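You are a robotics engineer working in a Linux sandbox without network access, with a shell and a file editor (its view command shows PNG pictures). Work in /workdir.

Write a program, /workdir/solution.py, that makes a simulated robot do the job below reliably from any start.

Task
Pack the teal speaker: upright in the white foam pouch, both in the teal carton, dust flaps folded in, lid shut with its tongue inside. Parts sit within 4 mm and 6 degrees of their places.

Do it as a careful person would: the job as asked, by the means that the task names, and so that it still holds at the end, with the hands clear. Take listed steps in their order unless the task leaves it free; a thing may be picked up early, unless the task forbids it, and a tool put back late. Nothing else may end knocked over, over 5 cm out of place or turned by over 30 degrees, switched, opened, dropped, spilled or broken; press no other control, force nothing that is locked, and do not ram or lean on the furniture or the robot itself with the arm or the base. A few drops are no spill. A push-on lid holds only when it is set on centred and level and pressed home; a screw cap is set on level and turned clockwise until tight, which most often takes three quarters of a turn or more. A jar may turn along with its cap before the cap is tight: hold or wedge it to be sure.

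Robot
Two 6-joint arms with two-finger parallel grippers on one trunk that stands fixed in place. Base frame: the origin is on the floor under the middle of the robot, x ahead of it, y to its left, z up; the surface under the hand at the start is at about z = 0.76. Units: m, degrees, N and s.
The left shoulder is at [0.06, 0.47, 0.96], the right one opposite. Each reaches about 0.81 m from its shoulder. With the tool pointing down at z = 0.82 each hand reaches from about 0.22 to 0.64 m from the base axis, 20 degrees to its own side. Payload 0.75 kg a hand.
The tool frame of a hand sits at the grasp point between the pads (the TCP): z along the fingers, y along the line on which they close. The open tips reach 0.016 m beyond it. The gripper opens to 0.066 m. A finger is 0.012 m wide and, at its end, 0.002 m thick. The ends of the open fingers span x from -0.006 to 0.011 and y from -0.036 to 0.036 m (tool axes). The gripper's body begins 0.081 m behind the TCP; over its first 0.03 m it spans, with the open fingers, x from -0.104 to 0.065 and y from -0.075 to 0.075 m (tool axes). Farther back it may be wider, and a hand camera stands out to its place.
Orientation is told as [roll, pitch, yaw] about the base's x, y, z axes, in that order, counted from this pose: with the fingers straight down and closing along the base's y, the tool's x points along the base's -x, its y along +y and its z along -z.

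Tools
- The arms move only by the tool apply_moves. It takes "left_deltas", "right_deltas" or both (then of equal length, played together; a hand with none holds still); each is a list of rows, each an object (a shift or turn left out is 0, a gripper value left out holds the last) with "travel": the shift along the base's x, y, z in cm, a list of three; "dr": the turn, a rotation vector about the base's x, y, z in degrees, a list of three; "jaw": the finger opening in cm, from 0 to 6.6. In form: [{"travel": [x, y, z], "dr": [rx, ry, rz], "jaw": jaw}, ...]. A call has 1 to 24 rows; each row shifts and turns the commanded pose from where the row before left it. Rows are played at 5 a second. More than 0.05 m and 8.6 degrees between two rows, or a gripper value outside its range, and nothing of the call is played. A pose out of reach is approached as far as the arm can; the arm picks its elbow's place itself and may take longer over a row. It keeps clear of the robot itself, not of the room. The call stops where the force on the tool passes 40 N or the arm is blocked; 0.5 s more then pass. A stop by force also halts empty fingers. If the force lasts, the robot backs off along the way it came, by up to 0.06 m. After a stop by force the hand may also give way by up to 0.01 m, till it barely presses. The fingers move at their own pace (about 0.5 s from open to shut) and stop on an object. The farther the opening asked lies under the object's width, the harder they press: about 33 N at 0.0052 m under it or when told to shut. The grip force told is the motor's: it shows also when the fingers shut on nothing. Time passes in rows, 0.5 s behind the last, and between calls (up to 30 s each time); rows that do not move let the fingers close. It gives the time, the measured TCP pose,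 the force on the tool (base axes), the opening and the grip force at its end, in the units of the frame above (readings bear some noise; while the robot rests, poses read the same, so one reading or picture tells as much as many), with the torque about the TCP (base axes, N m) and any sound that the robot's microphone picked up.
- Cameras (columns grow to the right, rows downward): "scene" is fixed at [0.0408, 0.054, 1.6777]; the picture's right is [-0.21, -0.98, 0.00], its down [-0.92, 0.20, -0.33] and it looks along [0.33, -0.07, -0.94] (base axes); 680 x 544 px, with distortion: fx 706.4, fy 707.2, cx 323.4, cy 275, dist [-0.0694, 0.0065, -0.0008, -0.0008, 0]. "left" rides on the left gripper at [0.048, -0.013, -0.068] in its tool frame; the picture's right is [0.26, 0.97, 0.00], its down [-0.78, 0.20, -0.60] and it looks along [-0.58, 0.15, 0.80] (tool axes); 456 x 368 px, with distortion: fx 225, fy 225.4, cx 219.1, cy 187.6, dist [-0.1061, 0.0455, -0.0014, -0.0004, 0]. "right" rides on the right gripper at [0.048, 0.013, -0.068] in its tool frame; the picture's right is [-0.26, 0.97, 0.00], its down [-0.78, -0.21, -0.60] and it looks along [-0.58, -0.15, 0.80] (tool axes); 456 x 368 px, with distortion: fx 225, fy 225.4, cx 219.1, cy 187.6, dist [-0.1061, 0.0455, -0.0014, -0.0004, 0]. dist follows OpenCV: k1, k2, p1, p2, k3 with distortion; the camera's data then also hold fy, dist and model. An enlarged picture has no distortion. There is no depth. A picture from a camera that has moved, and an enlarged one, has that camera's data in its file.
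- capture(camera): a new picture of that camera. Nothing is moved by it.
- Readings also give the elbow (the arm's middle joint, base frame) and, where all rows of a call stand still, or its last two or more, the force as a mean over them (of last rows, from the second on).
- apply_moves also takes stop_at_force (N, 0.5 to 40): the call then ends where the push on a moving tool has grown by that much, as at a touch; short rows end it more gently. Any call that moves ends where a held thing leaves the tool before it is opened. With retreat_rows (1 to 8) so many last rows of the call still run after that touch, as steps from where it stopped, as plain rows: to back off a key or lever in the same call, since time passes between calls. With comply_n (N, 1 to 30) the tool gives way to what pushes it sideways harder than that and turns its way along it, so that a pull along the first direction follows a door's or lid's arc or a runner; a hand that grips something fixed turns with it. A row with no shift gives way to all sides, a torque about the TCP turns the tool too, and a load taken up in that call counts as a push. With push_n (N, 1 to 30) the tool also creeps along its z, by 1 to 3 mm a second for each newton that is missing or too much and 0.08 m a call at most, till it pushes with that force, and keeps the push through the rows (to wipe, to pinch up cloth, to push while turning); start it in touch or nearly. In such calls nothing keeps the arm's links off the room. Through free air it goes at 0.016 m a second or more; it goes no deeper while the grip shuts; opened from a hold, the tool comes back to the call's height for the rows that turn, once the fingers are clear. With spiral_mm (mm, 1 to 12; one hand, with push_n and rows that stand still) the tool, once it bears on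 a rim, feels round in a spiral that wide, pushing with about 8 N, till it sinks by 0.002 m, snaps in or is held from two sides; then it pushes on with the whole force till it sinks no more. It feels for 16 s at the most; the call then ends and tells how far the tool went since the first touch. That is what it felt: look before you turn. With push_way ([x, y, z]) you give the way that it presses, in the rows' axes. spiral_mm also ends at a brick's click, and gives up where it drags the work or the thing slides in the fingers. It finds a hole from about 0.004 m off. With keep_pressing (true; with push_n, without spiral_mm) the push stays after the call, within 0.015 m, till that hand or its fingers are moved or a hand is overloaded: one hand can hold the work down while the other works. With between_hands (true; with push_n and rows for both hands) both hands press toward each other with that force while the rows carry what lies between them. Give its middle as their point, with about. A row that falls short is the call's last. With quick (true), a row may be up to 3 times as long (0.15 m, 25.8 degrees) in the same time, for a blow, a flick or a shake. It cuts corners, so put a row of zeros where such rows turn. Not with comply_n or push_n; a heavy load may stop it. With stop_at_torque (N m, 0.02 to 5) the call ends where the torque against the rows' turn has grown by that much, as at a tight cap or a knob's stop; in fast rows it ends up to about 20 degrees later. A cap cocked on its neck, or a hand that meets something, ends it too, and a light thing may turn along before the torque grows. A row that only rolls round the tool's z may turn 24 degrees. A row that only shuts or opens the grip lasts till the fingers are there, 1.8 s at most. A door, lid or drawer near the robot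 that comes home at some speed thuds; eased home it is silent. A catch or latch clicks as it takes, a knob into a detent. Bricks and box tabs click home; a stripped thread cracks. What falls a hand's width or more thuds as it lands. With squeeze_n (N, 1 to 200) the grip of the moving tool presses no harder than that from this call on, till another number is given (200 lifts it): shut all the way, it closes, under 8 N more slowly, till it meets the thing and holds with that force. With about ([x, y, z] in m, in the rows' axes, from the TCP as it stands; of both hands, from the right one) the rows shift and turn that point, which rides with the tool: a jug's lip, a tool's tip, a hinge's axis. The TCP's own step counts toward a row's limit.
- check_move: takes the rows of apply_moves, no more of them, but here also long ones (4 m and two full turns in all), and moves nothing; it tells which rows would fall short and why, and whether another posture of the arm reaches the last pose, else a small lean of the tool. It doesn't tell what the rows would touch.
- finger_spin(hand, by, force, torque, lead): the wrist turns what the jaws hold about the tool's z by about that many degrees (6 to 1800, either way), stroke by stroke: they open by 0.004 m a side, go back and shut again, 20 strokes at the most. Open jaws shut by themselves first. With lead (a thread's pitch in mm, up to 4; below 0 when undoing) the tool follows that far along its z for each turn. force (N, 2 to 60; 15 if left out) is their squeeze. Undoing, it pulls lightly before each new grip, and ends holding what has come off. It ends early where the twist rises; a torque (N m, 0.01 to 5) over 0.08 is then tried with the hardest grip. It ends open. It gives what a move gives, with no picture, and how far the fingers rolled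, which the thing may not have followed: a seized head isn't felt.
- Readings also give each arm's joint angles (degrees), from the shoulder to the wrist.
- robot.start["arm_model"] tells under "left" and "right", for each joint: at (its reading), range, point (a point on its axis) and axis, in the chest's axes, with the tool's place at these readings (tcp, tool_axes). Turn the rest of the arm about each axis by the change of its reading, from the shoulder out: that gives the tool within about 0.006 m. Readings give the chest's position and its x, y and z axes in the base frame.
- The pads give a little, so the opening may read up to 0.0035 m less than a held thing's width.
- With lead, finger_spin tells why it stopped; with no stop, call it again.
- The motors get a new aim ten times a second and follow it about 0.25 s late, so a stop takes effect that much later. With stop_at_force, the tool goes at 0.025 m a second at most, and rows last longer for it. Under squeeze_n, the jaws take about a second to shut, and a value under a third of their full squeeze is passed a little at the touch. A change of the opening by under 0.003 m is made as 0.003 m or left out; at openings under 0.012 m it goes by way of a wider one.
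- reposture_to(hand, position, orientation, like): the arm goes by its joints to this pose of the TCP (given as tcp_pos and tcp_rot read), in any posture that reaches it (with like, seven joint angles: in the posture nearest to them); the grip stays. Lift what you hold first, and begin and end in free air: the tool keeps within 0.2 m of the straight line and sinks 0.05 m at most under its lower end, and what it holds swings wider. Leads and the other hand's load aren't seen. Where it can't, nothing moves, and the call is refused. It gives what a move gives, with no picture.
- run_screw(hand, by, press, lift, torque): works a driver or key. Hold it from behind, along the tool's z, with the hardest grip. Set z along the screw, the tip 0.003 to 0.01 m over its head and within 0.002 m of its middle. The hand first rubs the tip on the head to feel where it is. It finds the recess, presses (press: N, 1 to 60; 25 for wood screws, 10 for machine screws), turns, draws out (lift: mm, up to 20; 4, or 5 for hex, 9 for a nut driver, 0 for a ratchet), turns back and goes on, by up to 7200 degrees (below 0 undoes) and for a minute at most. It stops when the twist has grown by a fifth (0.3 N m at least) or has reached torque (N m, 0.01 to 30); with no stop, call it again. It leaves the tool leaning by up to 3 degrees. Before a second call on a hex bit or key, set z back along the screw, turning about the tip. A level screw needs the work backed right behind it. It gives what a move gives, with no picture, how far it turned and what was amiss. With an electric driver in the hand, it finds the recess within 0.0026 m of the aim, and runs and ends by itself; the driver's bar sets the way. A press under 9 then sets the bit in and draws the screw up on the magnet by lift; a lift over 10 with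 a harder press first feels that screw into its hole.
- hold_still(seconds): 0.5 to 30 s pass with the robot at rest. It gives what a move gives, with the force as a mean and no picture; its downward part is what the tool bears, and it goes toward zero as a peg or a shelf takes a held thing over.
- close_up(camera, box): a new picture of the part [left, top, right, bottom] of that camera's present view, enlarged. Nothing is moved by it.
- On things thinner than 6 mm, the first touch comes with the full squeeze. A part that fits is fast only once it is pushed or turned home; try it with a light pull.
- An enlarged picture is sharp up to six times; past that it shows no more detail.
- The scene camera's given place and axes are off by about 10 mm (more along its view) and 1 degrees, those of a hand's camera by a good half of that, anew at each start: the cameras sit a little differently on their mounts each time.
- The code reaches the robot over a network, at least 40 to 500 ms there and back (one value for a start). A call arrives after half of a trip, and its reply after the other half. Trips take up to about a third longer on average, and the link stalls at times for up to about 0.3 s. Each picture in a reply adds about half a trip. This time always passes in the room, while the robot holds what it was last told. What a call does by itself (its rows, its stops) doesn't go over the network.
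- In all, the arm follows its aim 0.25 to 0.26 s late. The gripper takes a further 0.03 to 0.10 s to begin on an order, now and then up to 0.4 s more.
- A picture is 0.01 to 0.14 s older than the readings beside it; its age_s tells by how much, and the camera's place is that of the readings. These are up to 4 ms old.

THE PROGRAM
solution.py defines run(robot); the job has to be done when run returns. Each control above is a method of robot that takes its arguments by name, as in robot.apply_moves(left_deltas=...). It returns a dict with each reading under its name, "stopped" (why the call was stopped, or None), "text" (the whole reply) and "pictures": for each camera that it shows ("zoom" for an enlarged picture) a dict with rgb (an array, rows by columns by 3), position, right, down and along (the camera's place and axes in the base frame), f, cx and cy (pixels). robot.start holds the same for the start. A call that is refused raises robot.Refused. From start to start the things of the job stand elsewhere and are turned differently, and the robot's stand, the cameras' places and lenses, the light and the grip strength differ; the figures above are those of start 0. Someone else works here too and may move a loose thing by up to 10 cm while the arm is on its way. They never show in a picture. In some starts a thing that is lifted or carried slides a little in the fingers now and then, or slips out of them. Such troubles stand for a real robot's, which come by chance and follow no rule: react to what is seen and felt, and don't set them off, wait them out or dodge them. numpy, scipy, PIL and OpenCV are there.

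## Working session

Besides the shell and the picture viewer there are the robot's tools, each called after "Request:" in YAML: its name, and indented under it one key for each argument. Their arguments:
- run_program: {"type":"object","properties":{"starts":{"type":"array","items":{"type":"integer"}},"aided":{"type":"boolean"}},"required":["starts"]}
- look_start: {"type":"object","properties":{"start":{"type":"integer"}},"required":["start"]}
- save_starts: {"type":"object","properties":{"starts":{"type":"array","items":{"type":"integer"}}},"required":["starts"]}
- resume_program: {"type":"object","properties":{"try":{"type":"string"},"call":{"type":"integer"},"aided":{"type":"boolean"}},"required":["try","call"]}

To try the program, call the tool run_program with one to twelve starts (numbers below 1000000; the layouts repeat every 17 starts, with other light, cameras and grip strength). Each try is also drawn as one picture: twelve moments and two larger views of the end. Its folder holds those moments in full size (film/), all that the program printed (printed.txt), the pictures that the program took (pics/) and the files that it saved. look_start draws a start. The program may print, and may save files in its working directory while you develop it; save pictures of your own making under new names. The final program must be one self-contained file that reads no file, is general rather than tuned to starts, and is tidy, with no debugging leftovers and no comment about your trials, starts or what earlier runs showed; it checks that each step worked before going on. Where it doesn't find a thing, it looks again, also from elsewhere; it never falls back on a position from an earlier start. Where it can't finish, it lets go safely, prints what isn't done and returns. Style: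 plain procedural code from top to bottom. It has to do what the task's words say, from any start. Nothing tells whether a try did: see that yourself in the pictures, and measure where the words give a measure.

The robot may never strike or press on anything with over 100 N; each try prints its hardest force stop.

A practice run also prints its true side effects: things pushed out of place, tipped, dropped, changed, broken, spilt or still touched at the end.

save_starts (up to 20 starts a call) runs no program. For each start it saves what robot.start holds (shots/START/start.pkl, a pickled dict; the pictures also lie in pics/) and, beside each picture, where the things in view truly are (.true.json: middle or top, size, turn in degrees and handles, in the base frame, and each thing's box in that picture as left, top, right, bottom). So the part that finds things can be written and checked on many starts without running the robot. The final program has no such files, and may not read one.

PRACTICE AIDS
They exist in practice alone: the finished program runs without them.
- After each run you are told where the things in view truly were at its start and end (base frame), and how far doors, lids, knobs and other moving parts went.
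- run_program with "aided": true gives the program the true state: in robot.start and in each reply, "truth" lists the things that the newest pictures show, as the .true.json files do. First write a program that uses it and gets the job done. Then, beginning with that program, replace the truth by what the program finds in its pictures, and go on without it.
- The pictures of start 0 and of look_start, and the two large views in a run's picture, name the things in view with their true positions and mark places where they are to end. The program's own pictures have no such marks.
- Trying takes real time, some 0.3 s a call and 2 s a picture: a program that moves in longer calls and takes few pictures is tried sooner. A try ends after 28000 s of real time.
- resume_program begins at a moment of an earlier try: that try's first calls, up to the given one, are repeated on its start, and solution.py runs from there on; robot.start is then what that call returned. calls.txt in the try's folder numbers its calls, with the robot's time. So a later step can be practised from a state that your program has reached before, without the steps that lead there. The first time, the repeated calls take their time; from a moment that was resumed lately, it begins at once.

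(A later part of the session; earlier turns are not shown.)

```bash
cd /workdir; ls; ls dev src; wc -l src/*
```

```text
__pycache__
dev
main.py
pics
runs
shots
solution.py
src
start0
dev:
__pycache__
ba.py
build.sh
dbg.py
ed.py
exp.py
find_test.py
fing.py
fing2.py
kin.py
lib.py
lid.sh
main_old.py
mock.py
mock_sol.py
mont.py
off.py
plan_rand.py
plan_test.py
probe_an.py
show.sh
sol_dbg.py
sol_fold1.py
src_old
t1.py
topview.py
vis.py

src:
a_base.py
b_shapes.py
c_vision.py
d_arm.py
e_look.py
f_plan.py
g_carry.py
h_fold.py
z_run.py
   87 src/a_base.py
  116 src/b_shapes.py
  218 src/c_vision.py
  211 src/d_arm.py
  261 src/e_look.py
  170 src/f_plan.py
  167 src/g_carry.py
  203 src/h_fold.py
  125 src/z_run.py
 1558 total
```

```bash
cd /workdir; cat src/h_fold.py
```

```text
# ---------------------------------------------------------------- shutting the carton
# The carton stands with its front towards the left arm. The right arm works from behind it.
# Places in this part are in the carton's frame.

LAP = 0.012                      # how far a fingertip reaches past the free edge that it pushes
STROKE_GAP = 0.036
TUCK_LEAN = 28 * DEG             # the back of a finger then stands nearly upright
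TUCK_LID = 21 * DEG              # the lid's angle while the tongue is bent in
BEFORE_LID = np.array([0, 0.065, 0.147])
UNFOLDED = 35                    # the tongue's angle in degrees, once its crease is opened


def tips_at(place, point, yaw=0, lean=0):
    """The hand's pose with its fingertips at a point, turned by yaw and leaned to the carton's front."""
    return place @ frame(rx(-lean) @ rz(yaw) @ DOWN, point) @ frame(p=-TIP)


def on_lid(radius, angle, over=0):
    return np.array([0, *LID_HINGE]) + rx(angle) @ [0, radius, over]


def follow(arm, poses, **options):
    """Pass through some poses, one to a row, while touching the carton."""
    poses = [within_reach(arm, H, TIP, 15 * DEG) for H in poses]
    drive(arm, [joints_for(arm, H) for H in poses], touching=True, **options)


def approach(arm, things, H, away, jaw):
    """Go to the pose H by way of a pose that far away from it."""
    H = within_reach(arm, H, TIP, 15 * DEG)
    travel(arm, things, lifted(arm, shift(*away) @ H, 0), OVER_ALL + np.array([0, 0.03, 0.06]), jaw=jaw)
    move(arm, [H], step=0.02)
    settle(arm, H, TIP, within=0.0025, below=0.003)


def expect(carton, **angles):
    """Note the angles, in degrees, that the folds should have now."""
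    folds = carton['form'].copy()
    for part, angle in angles.items():
        folds[{'flaps': list(FLAPS), 'lid': LID, 'tongue': TONGUE}[part]] = angle * DEG
    reshape(carton, folds)
    carton['touches'] += 1


def fold_flap(arm, things, part):
    """Get behind a dust flap with the inside of one finger, lift it over and press it down."""
    carton, end = things['carton'], (1, -1)[part]
    start = max(carton['form'][part] + 3 * DEG, np.pi / 2)
    way = [(FLAP_LENGTH * np.cos(a), FLAP_LENGTH * np.sin(a) - LAP - 0.01 * (a - np.pi / 2))
           for a in np.arange(start, np.pi / 2, -7.5 * DEG)]
    way += [(FLAP_LENGTH - LAP) * np.array([np.cos(a), np.sin(a)]) for a in np.r_[90:10:-7.5, 9, 5, 2, 0] * DEG]
    way = [(way[0][0] - 0.008, way[0][1]), *way]
    poses = [tips_at(carton['pose'], [end * (FLAP_HINGE[0] - inward - STROKE_GAP / 2), -0.004, FLAP_HINGE[1] + up],
                     -np.pi / 2) for inward, up in way]
    approach(arm, things, poses[0], (0, 0, 0.04), STROKE_GAP)
    follow(arm, poses[1:], rest=3)
    move(arm, [lifted(arm, hand(arm), HEIGHT['carton'] + 0.04)], step=0.015)


def raise_lid(arm, things):
    """Pinch the tongue and swing the lid up by it.

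    This also opens the tongue's crease, so that the tongue will press on the front wall and hold the lid.
    """
    carton = things['carton']
    poses = [tips_at(carton['pose'], on_lid(LID_LENGTH, angle), lean=20 * DEG) @ shift(z=-0.0035)
             for angle in np.linspace(carton['form'][LID], 85 * DEG, 15)]
    approach(arm, things, poses[0], -0.035 * poses[0][:3, 2], 0.026)
    set_jaw(arm, 0, squeeze_n=3)
    follow(arm, poses[1:], rest=9)
    set_jaw(arm, 0.05)
    expect(carton, lid=105, tongue=UNFOLDED)
    move(arm, [drawn_back(arm, 0.05)])


def pusher_pose(place, angle):
    return tips_at(place, on_lid(0.048, angle, 0.005), np.pi / 2, -60 * DEG)


def push_lid(arm, angle):
    """Take the shut fingers along the lid's arc to that angle."""
    angles = np.linspace(arm['at'], angle, int(abs(arm['at'] - angle) / (4 * DEG)) + 2)[1:]
    follow(arm, [pusher_pose(arm['carton'], a) for a in angles])
    arm['at'] = angle


def get_behind_lid(arm, things):
    """Bring the pushing hand to the outside of the lid; it keeps its own measure of the carton."""
    carton = things['carton']
    pose, form = carton['pose'], carton['form']
    view_from_above(arm, things, 'carton', yaw_of(pose) + np.pi / 2, doubt=0.03)
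    arm.update(carton=carton['pose'], at=max(form[LID] + 14 * DEG, 45 * DEG))
    approach(arm, things, pusher_pose(arm['carton'], arm['at']), (0, -0.06, 0.025), 0.0)
    carton['pose'] = pose
    reshape(carton, form)


def lower_lid(front, rear, things):
    """Hold both dust flaps down while the lid comes over them; sprung up, they would jam it."""
    def holding(y, rise):
        return tips_at(things['carton']['pose'], [0, y, 0.1205 + rise], -np.pi / 2, 60 * DEG)

    approach(front, things, holding(0.015, 0.032), (0, 0.085, 0.03), WIDE)
    move(front, [holding(0.015, 0)], step=0.012, touching=True)
    push_lid(rear, 46 * DEG)
    expect(things['carton'], flaps=5, lid=46)
    move(front, [holding(0.05, 0.008), holding(0.08, 0.012), holding(0.11, 0.05)], step=0.015)


def tucking(things, point):
    return tips_at(things['carton']['pose'], point, lean=TUCK_LEAN)


def watch_lid(front, things, doubt=0.006):
    """Look from the tucking hand; returns the lid's angle and the fingertips' place."""
    _, T = look(front, things, 'carton', doubt, [0.01, 0.01, 0.003, 0.01, 0.01, 0.05], least=0.5)
    things['carton']['pose'] = hand(front) @ front['mount'] @ T
    return things['carton']['form'][LID], apply(inv(front['mount'] @ T), TIP)


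def tuck_tongue(front, rear, things, lid):
    """Bend the tongue in with the back of a finger, and lower the lid till the tongue is behind the wall.

    The finger follows the arc of the tongue's edge, which would not slide on it.
    """
    carton = things['carton']
    for _ in range(3):
        if not -3.5 * DEG < lid - TUCK_LID < 1.5 * DEG:
            push_lid(rear, rear['at'] - np.clip(lid - TUCK_LID, -5 * DEG, 12 * DEG))
            lid = watch_lid(front, things)[0]
    arc = [on_lid(LID_LENGTH, TUCK_LID) + rx(TUCK_LID - bend) @ [0, TONGUE_LENGTH, 0] - [0, 0, under]
           for bend, under in np.linspace((25 * DEG, 0.006), (103 * DEG, 0.0035), 12)]
    move(front, [tucking(things, arc[0] + [0, 0.008, 0])], step=0.012)
    settle(front, tucking(things, arc[0] + [0, 0.008, 0]), TIP, within=0.0015, below=0.003)
    watch_lid(front, things)
    follow(front, [tucking(things, point) for point in [arc[0] + [0, 0.004, 0], *arc]], rest=1)
    expect(carton, tongue=100)
    for _ in range(4):
        lid, tips = watch_lid(front, things)
        miss = (arc[-1] - tips) * [0, 1, 1]
        if -0.0015 < miss[1] < 0.003 and abs(miss[2]) < 0.003:
            break
        nudge(front, carton['pose'][:3, :3] @ np.clip(miss, -0.003, 0.003))
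    for most in (20 * DEG, 5 * DEG):
        push_lid(rear, rear['at'] - min(lid - 5 * DEG, most))
        expect(carton, lid=7)
        lid = watch_lid(front, things)[0]
        if lid < 10 * DEG:
            break
    move(front, [tucking(things, arc[-1] + [0, 0.012, 0.002]), tucking(things, BEFORE_LID)], step=0.008)


def shut_lid(front, rear, things):
    """Tuck the tongue in and press the lid home, till it stays shut.

    If the lid springs open, it is pressed down once with the tongue outside, which opens its crease further.
    """
    carton, clear = things['carton'], 26
    push_lid(rear, clear * DEG)
    expect(carton, lid=min(clear, carton['form'][LID] / DEG))
    travel(front, things, tucking(things, BEFORE_LID), (0.16, OVER_ALL), jaw=0.0, squeeze_n=10)
    lid = watch_lid(front, things, doubt=0.012)[0]
    if lid > 45 * DEG:
        raise Trouble('the lid does not come down')
    for attempt in range(7):
        if attempt % 2 == 0 and lid > 14 * DEG:
            tuck_tongue(front, rear, things, lid)
        push_lid(rear, -5 * DEG)
        push_lid(rear, (clear + 3) * DEG)
        expect(carton, lid=0, tongue=88)
        front['robot'].hold_still(seconds=3)
        lid = watch_lid(front, things)[0]
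        if lid < 4 * DEG:
            return
    raise Trouble('the lid does not stay shut')


def shut_carton(arms, things):
    """Make the folds that are still to be made, and look at the carton after each."""
    (front, rear), carton = arms, things['carton']
    view_from_above(front, things, 'carton', yaw_of(carton['pose']), doubt=0.03)
    for _ in range(3):
        flaps = [part for part in FLAPS if carton['form'][part] > 70 * DEG]
        if not flaps or carton['form'][LID] < 75 * DEG:
            break
        for part in flaps:
            fold_flap(front, things, part)
        expect(carton, flaps=42)
        view_from_above(front, things, 'carton', yaw_of(carton['pose']) + np.pi / 2)
    else:
        raise Trouble('the dust flaps do not stay folded')
    if carton['form'][LID] > 120 * DEG:
        raise_lid(front, things)
        view_from_above(front, things, 'carton', yaw_of(carton['pose']))
        if carton['form'][LID] > 120 * DEG:
            raise Trouble('the lid was not raised')
    park(front)
    get_behind_lid(rear, things)
    if carton['form'][LID] > 58 * DEG:
        lower_lid(front, rear, things)
    shut_lid(front, rear, things)
```

```bash
cd /workdir; cat src/a_base.py src/b_shapes.py src/d_arm.py
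```

```text
"""Pack the teal speaker into the foam pouch and the teal carton, and shut the carton.

The things are found by fitting their outlines to pictures. Each hand calibrates itself
from its own camera before it touches anything, and every step is checked by a new look.
Poses are 4x4 matrices, lengths are in metres and angles in radians.
"""
import itertools

import cv2
import numpy as np
from numpy.linalg import inv, norm
from scipy.optimize import least_squares
from scipy.spatial.transform import Rotation

DEG = np.pi / 180
TABLE = 0.76


class Trouble(Exception):
    """A step did not go as meant; the job goes on from a new look at the bench."""


# ---------------------------------------------------------------- geometry

def rx(a):
    c, s = np.cos(a), np.sin(a)
    return np.array([[1, 0, 0], [0, c, -s], [0, s, c]])


def ry(a):
    c, s = np.cos(a), np.sin(a)
    return np.array([[c, 0, s], [0, 1, 0], [-s, 0, c]])


def rz(a):
    c, s = np.cos(a), np.sin(a)
    return np.array([[c, -s, 0], [s, c, 0], [0, 0, 1]])


def frame(R=np.eye(3), p=(0, 0, 0)):
    T = np.eye(4)
    T[:3, :3], T[:3, 3] = R, p
    return T


def shift(x=0, y=0, z=0):
    return frame(p=(x, y, z))


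def apply(T, points):
    return np.asarray(points) @ T[:3, :3].T + T[:3, 3]


def unit(v):
    return v / np.maximum(norm(v, axis=-1, keepdims=True), 1e-12)


def turn(vector):
    return Rotation.from_rotvec(vector).as_matrix()


def from_six(x):
    return frame(turn(x[3:]), x[:3])


def to_six(T):
    return np.r_[T[:3, 3], Rotation.from_matrix(T[:3, :3]).as_rotvec()]


def blend(A, B, u):
    step = to_six(inv(A) @ B)
    return A @ from_six(u * step)


def yaw_of(T):
    return np.arctan2(T[1, 0] - T[0, 1], T[0, 0] + T[1, 1])


def tilt_of(T):
    return np.arccos(np.clip(T[2, 2], -1, 1))


def levelled(T, height):
    """The pose stood upright about the point at that height on its axis."""
    return frame(rz(yaw_of(T)), apply(T, [0, 0, height]) - [0, 0, height])


# ---------------------------------------------------------------- shapes
# A mesh has vertices V, triangles F, their colours C and edges E (two vertices, two
# triangles). A thing's frame lies in the middle of its foot, with x along its length.
# Its 'form' holds what can change in its shape: the carton's folds, the foam's width.

NOTHING, DARK, SHADE, TEAL, WHITE = range(5)
HEIGHT = {'speaker': 0.085, 'pouch': 0.090, 'carton': 0.117}
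HALF_SIZE = {'speaker': (0.0435, 0.026), 'pouch': (0.0504, 0.031), 'carton': (0.0565, 0.035)}
FLAP_HINGE, FLAP_LENGTH = (0.0555, 0.116), 0.038
LID_HINGE, LID_LENGTH, TONGUE_LENGTH = (-0.034, 0.118), 0.0667, 0.016
FLAPS, LID, TONGUE = (0, 1), 2, 3                    # the folds: flap at +x, flap at -x, lid, tongue
OPEN_FOLDS = np.array([132, 132, 141, 100]) * DEG
LATER_FOLDS = np.array([[42, 42, 141, 100], [42, 42, 100, 35], [10, 10, 28, 40], [0, 0, 0, 88]]) * DEG
TIP = np.array([0.0036, 0, 0.016])                   # middle of the fingertips, tool axes
WIDE = 0.066
FLIPS = (np.eye(4), frame(rz(np.pi)))


def loft(loops, colours, T=np.eye(4)):
    """A closed mesh through loops of points; colours are: first cap, each band, last cap."""
    n, last = len(loops[0]), (len(loops) - 1) * len(loops[0])
    faces = [(0, i + 1, i, colours[0]) for i in range(1, n - 1)]
    faces += [(last, last + i, last + i + 1, colours[-1]) for i in range(1, n - 1)]
    for k, i in itertools.product(range(len(loops) - 1), range(n)):
        a, b = k * n + i, k * n + (i + 1) % n
        faces += [(a, b, b + n, colours[k + 1]), (a, b + n, a + n, colours[k + 1])]
    V, F, C = apply(T, np.concatenate(loops)), np.array(faces)[:, :3], np.array(faces)[:, 3]
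    if np.linalg.det(V[F]).sum() < 0:
        F = F[:, ::-1]
    sides = {}
    for f, corners in enumerate(F):
        for i in range(3):
            sides.setdefault(tuple(sorted((corners[i], corners[i - 1]))), []).append(f)
    return dict(V=V, F=F, C=C, E=np.array([ends + tuple(f) for ends, f in sides.items()]))


def join(meshes):
    nv = np.cumsum([0] + [len(m['V']) for m in meshes])
    nf = np.cumsum([0] + [len(m['F']) for m in meshes])
    return dict(V=np.concatenate([m['V'] for m in meshes]),
                C=np.concatenate([m['C'] for m in meshes]),
                F=np.concatenate([m['F'] + v for m, v in zip(meshes, nv)]),
                E=np.concatenate([m['E'] + [v, v, f, f] for m, v, f in zip(meshes, nv, nf)]))


def moved(mesh, T):
    return dict(mesh, V=apply(T, mesh['V']))


def rect(x0, x1, y0, y1):
    return [(x0, y0), (x1, y0), (x1, y1), (x0, y1)]


def rounded(a, b, r, z, n=4):
    return [(sx * (a - r) + r * np.cos(u + k * np.pi / 2), sy * (b - r) + r * np.sin(u + k * np.pi / 2), z)
            for k, (sx, sy) in enumerate([(1, 1), (-1, 1), (-1, -1), (1, -1)])
            for u in np.linspace(0, np.pi / 2, n)]


def slab(outline, z0, z1, colours, T=np.eye(4)):
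    return loft([[(x, y, z) for x, y in outline] for z in (z0, z1)], colours, T)


def speaker_mesh(form=()):
    a, b, h, r = HALF_SIZE['speaker'][0], 0.0252, HEIGHT['speaker'], 0.0062
    levels = [(r - r * np.sin(u), r - r * np.cos(u)) for u in np.linspace(0.12, np.pi / 2, 4)]
    levels += [(inset, h - z) for inset, z in levels[::-1]]
    body = loft([rounded(a - i, b - i, r - i, z) for i, z in levels], [TEAL] * 9)
    grille = loft([rounded(0.0392, 0.0378, 0.004, y, 3) for y in (0.023, 0.0268)], [DARK] * 3,
                  frame(rx(np.pi / 2), [0, 0, 0.042]))
    knob = slab([(0.0104 * np.cos(u) - 0.0121, 0.0104 * np.sin(u)) for u in np.arange(16) * np.pi / 8],
                h, 0.0953, [DARK] * 3)
    key = slab(rect(0.0098, 0.0254, -0.0058, 0.0058), h, 0.0867, [DARK] * 3)
    return join([body, grille, knob, key])


def pouch_mesh(form):
    (a, b), h, r, w = HALF_SIZE['pouch'], HEIGHT['pouch'], 0.0077, 0.0031
    return loft([rounded(a, b, r, 0), rounded(a, b, r, h), rounded(a - w, b - w, r - w, h),
                 rounded(a - w, b - w, r - w, w)], [WHITE, WHITE, WHITE, SHADE, SHADE], np.diag([1, *form, 1, 1]))


def carton_mesh(folds):
    """The carton with its flaps, lid and tongue; a lowered lid darkens what is under it."""
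    (a, b), h, w, band, up = HALF_SIZE['carton'], HEIGHT['carton'], 0.0015, 0.096, rx(np.pi / 2)
    shade, teal, white = (SHADE, TEAL, WHITE) if folds[LID] > 60 * DEG else (DARK, DARK, DARK)
    flaps, body = [], [slab(rect(-a, a, -b, b), 0, w, [DARK, DARK, shade])]
    for end, fold in zip((1, -1), folds):
        wall = frame(rz((end + 1) * np.pi / 2) @ up)
        body.append(slab(rect(-a, a, 0, band), b - w, b, [shade, SHADE, WHITE], wall))
        body.append(slab(rect(-a, a, band, h), b - w, b, [shade, SHADE, TEAL], wall))
        body.append(slab(rect(-b, b, 0, FLAP_HINGE[1]), a - w, a + 1e-5, [shade, TEAL, TEAL],
                         frame(rz(end * np.pi / 2) @ up)))
        flap = [(0, -0.033), (-end * FLAP_LENGTH, -0.0297), (-end * FLAP_LENGTH, 0.020), (0, 0.0335)]
        flaps.append(slab(flap, -w / 2, w / 2, [white, white, teal],
                          frame(ry(end * fold), [end * FLAP_HINGE[0], 0, FLAP_HINGE[1]])))
    hinge = frame(rx(folds[LID]), [0, *LID_HINGE])
    lid = slab(rect(-a, a, 0, LID_LENGTH - w / 2), -w / 2, w / 2, [white, WHITE, TEAL], hinge)
    half = [(0.0545, 0), (0.0545, TONGUE_LENGTH / 2), (0.048, TONGUE_LENGTH)]
    tongue = slab(half + [(-x, y) for x, y in half[::-1]], -w / 2, w / 2, [white, WHITE, WHITE],
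                  hinge @ frame(rx(-folds[TONGUE]), [0, LID_LENGTH, 0]))
    return join([*body, *flaps, lid, tongue])


def fingers_mesh(form):
    sections = [(0.016, rect(-0.0014, 0.0086, -0.0002, 0.0016)),
                (-0.038, rect(-0.0222, 0.018, 0.0059, 0.0291)),
                (-0.060, rect(-0.030, 0.026, 0.008, 0.032))]
    return join([loft([[(x, side * (form[0] / 2 + y), z) for x, y in outline] for z, outline in sections],
                      [DARK] * 4) for side in (1, -1)])


BUILD = {'speaker': speaker_mesh, 'pouch': pouch_mesh, 'carton': carton_mesh}
FIRST_FORM = {'speaker': np.zeros(0), 'pouch': np.ones(1), 'carton': OPEN_FOLDS}


# ---------------------------------------------------------------- arms
# The joints' readings are off by constant angles ('offset'), and the camera sits off its
# given place ('mount'). Both are found from pictures. 'hand' poses are true ones.

DOWN = np.diag([-1.0, 1.0, -1.0])
TOOL_AXES = ry(-np.pi / 2) @ DOWN
PLAY = np.array([0.30, 0.80, 0.42, 0.09, 0.12, 0.26]) * DEG    # half the friction's dead band
LOWEST = np.array([-170, -100, 26, -170, 15, -171]) * DEG
HIGHEST = np.array([170, 66, 165, 170, 122, 171]) * DEG
EASY_ELBOW = 45 * DEG                                           # a straighter arm is unsteady
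OVER_ALL = 0.21                                                 # a height over all things


def forward(arm, q):
    upper, fore, tool, crank = arm['links']
    R = rz(q[0]) @ ry(q[1] + q[2] - np.pi / 2)
    wrist = arm['shoulder'] + (rz(q[0]) @ ry(q[1] + crank))[:, 2] * upper + R[:, 0] * fore
    R = R @ rx(q[3]) @ ry(q[4]) @ rx(q[5]) @ TOOL_AXES
    return frame(R, wrist + tool * R[:, 2])


def inverse(arm, T):
    """The joint angles for a tool pose; out of reach, the arm comes out stretched."""
    upper, fore, tool, crank = arm['links']
    w = T[:3, 3] - tool * T[:3, 2] - arm['shoulder']
    d = min(norm(w), upper + fore - 1e-6)
    waist = np.arctan2(w[1], w[0])
    lift = np.arctan2(norm(w[:2]), w[2]) - np.arccos((upper**2 + d * d - fore**2) / (2 * upper * d)) - crank
    elbow = np.arccos((d * d - upper**2 - fore**2) / (2 * upper * fore)) + crank
    M = (rz(waist) @ ry(lift + elbow - np.pi / 2)).T @ T[:3, :3] @ TOOL_AXES.T
    return np.array([waist, lift, elbow, np.arctan2(M[1, 0], -M[2, 0]), np.arccos(np.clip(M[0, 0], -1, 1)),
                     np.arctan2(M[0, 1], M[0, 2])])


def tool_read(reply, side):
    R = Rotation.from_euler('xyz', reply[side + '_tcp_rot'], degrees=True).as_matrix()
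    return frame(R @ DOWN, reply[side + '_tcp_pos'])


def new_arm(robot, side):
    model, chest = robot.start['arm_model'][side], np.array(robot.start['chest position'])
    shoulder, elbow, wrist = (np.array(model['point'][i]) for i in (1, 3, 5))
    crank = np.arctan2(norm((elbow - shoulder)[:2]) * np.sign((elbow - shoulder)[:2] @ (wrist - shoulder)[:2]),
                       (elbow - shoulder)[2]) - model['at'][1] * DEG
    tool, lens = tool_read(robot.start, side), robot.start['pictures'][side]
    given = inv(tool) @ camera_of(lens)
    arm = dict(robot=robot, side=side, shoulder=np.round(chest + shoulder, 3), lens=lens,
               links=(norm(elbow - shoulder), norm(wrist - elbow), norm(model['tcp'] - wrist), crank),
               given=given, mount=given, offset=np.zeros(6), trim=np.eye(4), views=[], ready=False, held=None,
               brightest=0, aim=tool, sag=np.zeros(6), gap=robot.start[side + '_grip_width'])
    arm['q'] = inverse(arm, tool)
    return arm


def hand(arm, q=None):
    return forward(arm, (arm['q'] if q is None else q) + arm['offset']) @ arm['trim']


def joints_for(arm, H):
    return inverse(arm, H @ inv(arm['trim'])) - arm['offset']


def reaches(arm, H, spare=0):
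    q = joints_for(arm, H)
    return bool((q > LOWEST + spare).all() and (q < HIGHEST - spare).all())


def drive(arm, path, jaw=None, touching=False, rest=0, **options):
    """Play a path of joint angles, then so many rows of rest.

    The command leads each moving joint by its friction, and by the sag that earlier moves showed.
    """
    side, start = arm['side'], arm['q']
    rows, aim, expected, way = [], arm['aim'], start, np.zeros(6)
    for q in path:
        gone = q - expected
        way = np.sign(gone) * ((np.abs(gone) > 0.05 * DEG) | (gone * way > 0))
        last, aim, expected = aim, forward(arm, q + arm['sag'] + way * PLAY), expected + np.abs(way) * gone
        step = to_six(inv(last) @ aim)
        count = int(max(norm(step[:3]) / 0.048, norm(step[3:]) / (8.4 * DEG))) + 1
        travel, spin = last[:3, :3] @ step[:3] * 100 / count, last[:3, :3] @ step[3:] / DEG / count
        rows += [dict(travel=travel.tolist(), dr=spin.tolist()) for _ in range(count)]
    rows += [{} for _ in range(rest if rows else max(rest, 1))]
    if jaw is not None:
        rows[0]['jaw'] = jaw * 100
    for first in range(0, len(rows), 24):
        reply = arm['robot'].apply_moves(**{side + '_deltas': rows[first:first + 24]}, **options)
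        if reply['stopped']:
            break
    tool = tool_read(reply, side)
    arm.update(q=inverse(arm, tool), gap=reply[side + '_grip_width'], aim=tool if reply['stopped'] else aim)
    if reply['stopped']:
        if 'left the tool' in reply['stopped']:
            forget_load(arm)
        raise Trouble('the %s arm was stopped: %s' % (side, reply['stopped']))
    if not touching:
        trust = np.interp(np.abs(expected - start).max(), [2 * DEG, 20 * DEG], [0.5, 0.9])
        arm['sag'] = np.clip(arm['sag'] + trust * (expected - arm['q']), -3 * DEG, 3 * DEG)
    return reply


def forget_load(arm):
    if arm['held'] and arm['held']['name'] == 'pouch':
        reshape(arm['held'], FIRST_FORM['pouch'])
    arm['held'] = None


def nudge(arm, step):
    """Shift the command a little; unlike a new aim, this cannot overshoot."""
    reply = arm['robot'].apply_moves(**{arm['side'] + '_deltas': [dict(travel=(step * 100).tolist()), {}]})
    arm.update(q=inverse(arm, tool_read(reply, arm['side'])), aim=shift(*step) @ arm['aim'])


def eased(count):
    """Shares of a way that begin and end gently."""
    speed = np.minimum(1, np.minimum(np.arange(1, count + 3), np.arange(count + 2, 0, -1)) / 3)
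    return np.cumsum(speed) / speed.sum()


def line_to(arm, H, step, start=None):
    """Joint angles along a straight line to the pose H, with the wrist kept within its range."""
    qa = arm['q'] if start is None else joints_for(arm, start)
    qb = joints_for(arm, H)
    A, B = hand(arm, np.r_[qa[:5], 0]), hand(arm, np.r_[qb[:5], 0])
    length = max(norm(B[:3, 3] - A[:3, 3]) / step, np.abs(qb - qa).max() / (250 * DEG * step))
    path = []
    for u in eased(int(length) + 1) if length > 0.05 else ():
        spin = (1 - u) * qa[5] + u * qb[5]
        q = joints_for(arm, blend(A, B, u))
        path.append(np.r_[q[:5], spin + q[5]])
    return path


def move(arm, poses, step=0.03, **options):
    """Go in straight lines through some poses."""
    path = []
    for start, H in zip([None, *poses], poses):
        path += line_to(arm, H, step, start)
    return drive(arm, path, **options)


def settle(arm, H, point, within=0.0008, below=0.005):
    """Correct by the readings till that point of the hand is in its place.

    Small misses are left to the wrist, whose joints have the least friction.
    """
    for _ in range(6):
        now = hand(arm)
        miss, twist = apply(H, point) - apply(now, point), yaw_of(H @ inv(now))
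        wrist = apply(now, [0, 0, -arm['links'][2]])
        lever = apply(now, point) - wrist
        swing = turn(np.cross(lever, miss * [1, 1, 0]) / (lever @ lever) - twist * unit(lever))
        goal = frame(swing, wrist) @ frame(p=-wrist) @ now
        if not -0.0025 < miss[2] < below or tilt_of(H @ inv(goal)) > 1.2 * DEG:
            goal = shift(z=-np.clip(miss[2], 0, below) * (miss[2] < below)) @ H
        elif norm(miss[:2]) < within and abs(twist) < 0.5 * DEG:
            break
        drive(arm, [joints_for(arm, goal)], rest=1)


def set_jaw(arm, gap, **options):
    return drive(arm, [], jaw=gap, touching=True, rest=2, **options)


def leaned(arm, H, point, most, elbow=LOWEST[2]):
    """The pose leaned about a point of the hand till the elbow is bent that far, or None."""
    pivot = apply(H, point)
    axis = unit(np.cross(pivot - arm['shoulder'], [0, 0, 1]))
    for lean in np.linspace(0, most, int(most / (1.5 * DEG)) + 2):
        pose = frame(turn(lean * axis), pivot) @ frame(p=-pivot) @ H
        if joints_for(arm, pose)[2] > elbow:
            return pose if reaches(arm, pose) else None
    return None


def within_reach(arm, H, point, most):
    """The pose, leaned by a share of the allowed angle for a steady arm, or by all of it for reach."""
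    for share, elbow in ((0.5, EASY_ELBOW), (0.7, 35 * DEG), (1, LOWEST[2])):
        pose = leaned(arm, H, point, share * most, elbow)
        if pose is not None:
            return pose
    raise Trouble('the %s arm does not reach its work' % arm['side'])


def lowest_point(arm):
    """The foot of what the hand holds, or else its fingertips."""
    return arm['hold'][:3, 3] if arm['held'] else TIP


def lifted(arm, H, height):
    """The pose raised till its lowest point is that high over the bench."""
    point = lowest_point(arm)
    H = shift(z=max(0, TABLE + height - apply(H, point)[2])) @ H
    pose = leaned(arm, H, point, 40 * DEG, 32 * DEG)
    return H if pose is None else pose


def drawn_back(arm, distance):
    """The hand's pose drawn back along its fingers."""
    return lifted(arm, hand(arm) @ shift(z=-distance), 0)


def park(arm):
    """Take the hand out of the way and out of the scene camera's view of the work."""
    H = frame(DOWN, [0.30, 0.50 * np.sign(arm['shoulder'][1]), 1.05])
    if norm(hand(arm)[:3, 3] - H[:3, 3]) > 0.03:
        low = apply(hand(arm), lowest_point(arm))[2] < TABLE + OVER_ALL - 0.02
        back = drawn_back(arm, 0.06 * (low and not arm['held']))
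        move(arm, [back, lifted(arm, back, OVER_ALL), H], step=0.025 if arm['held'] else 0.045)
```

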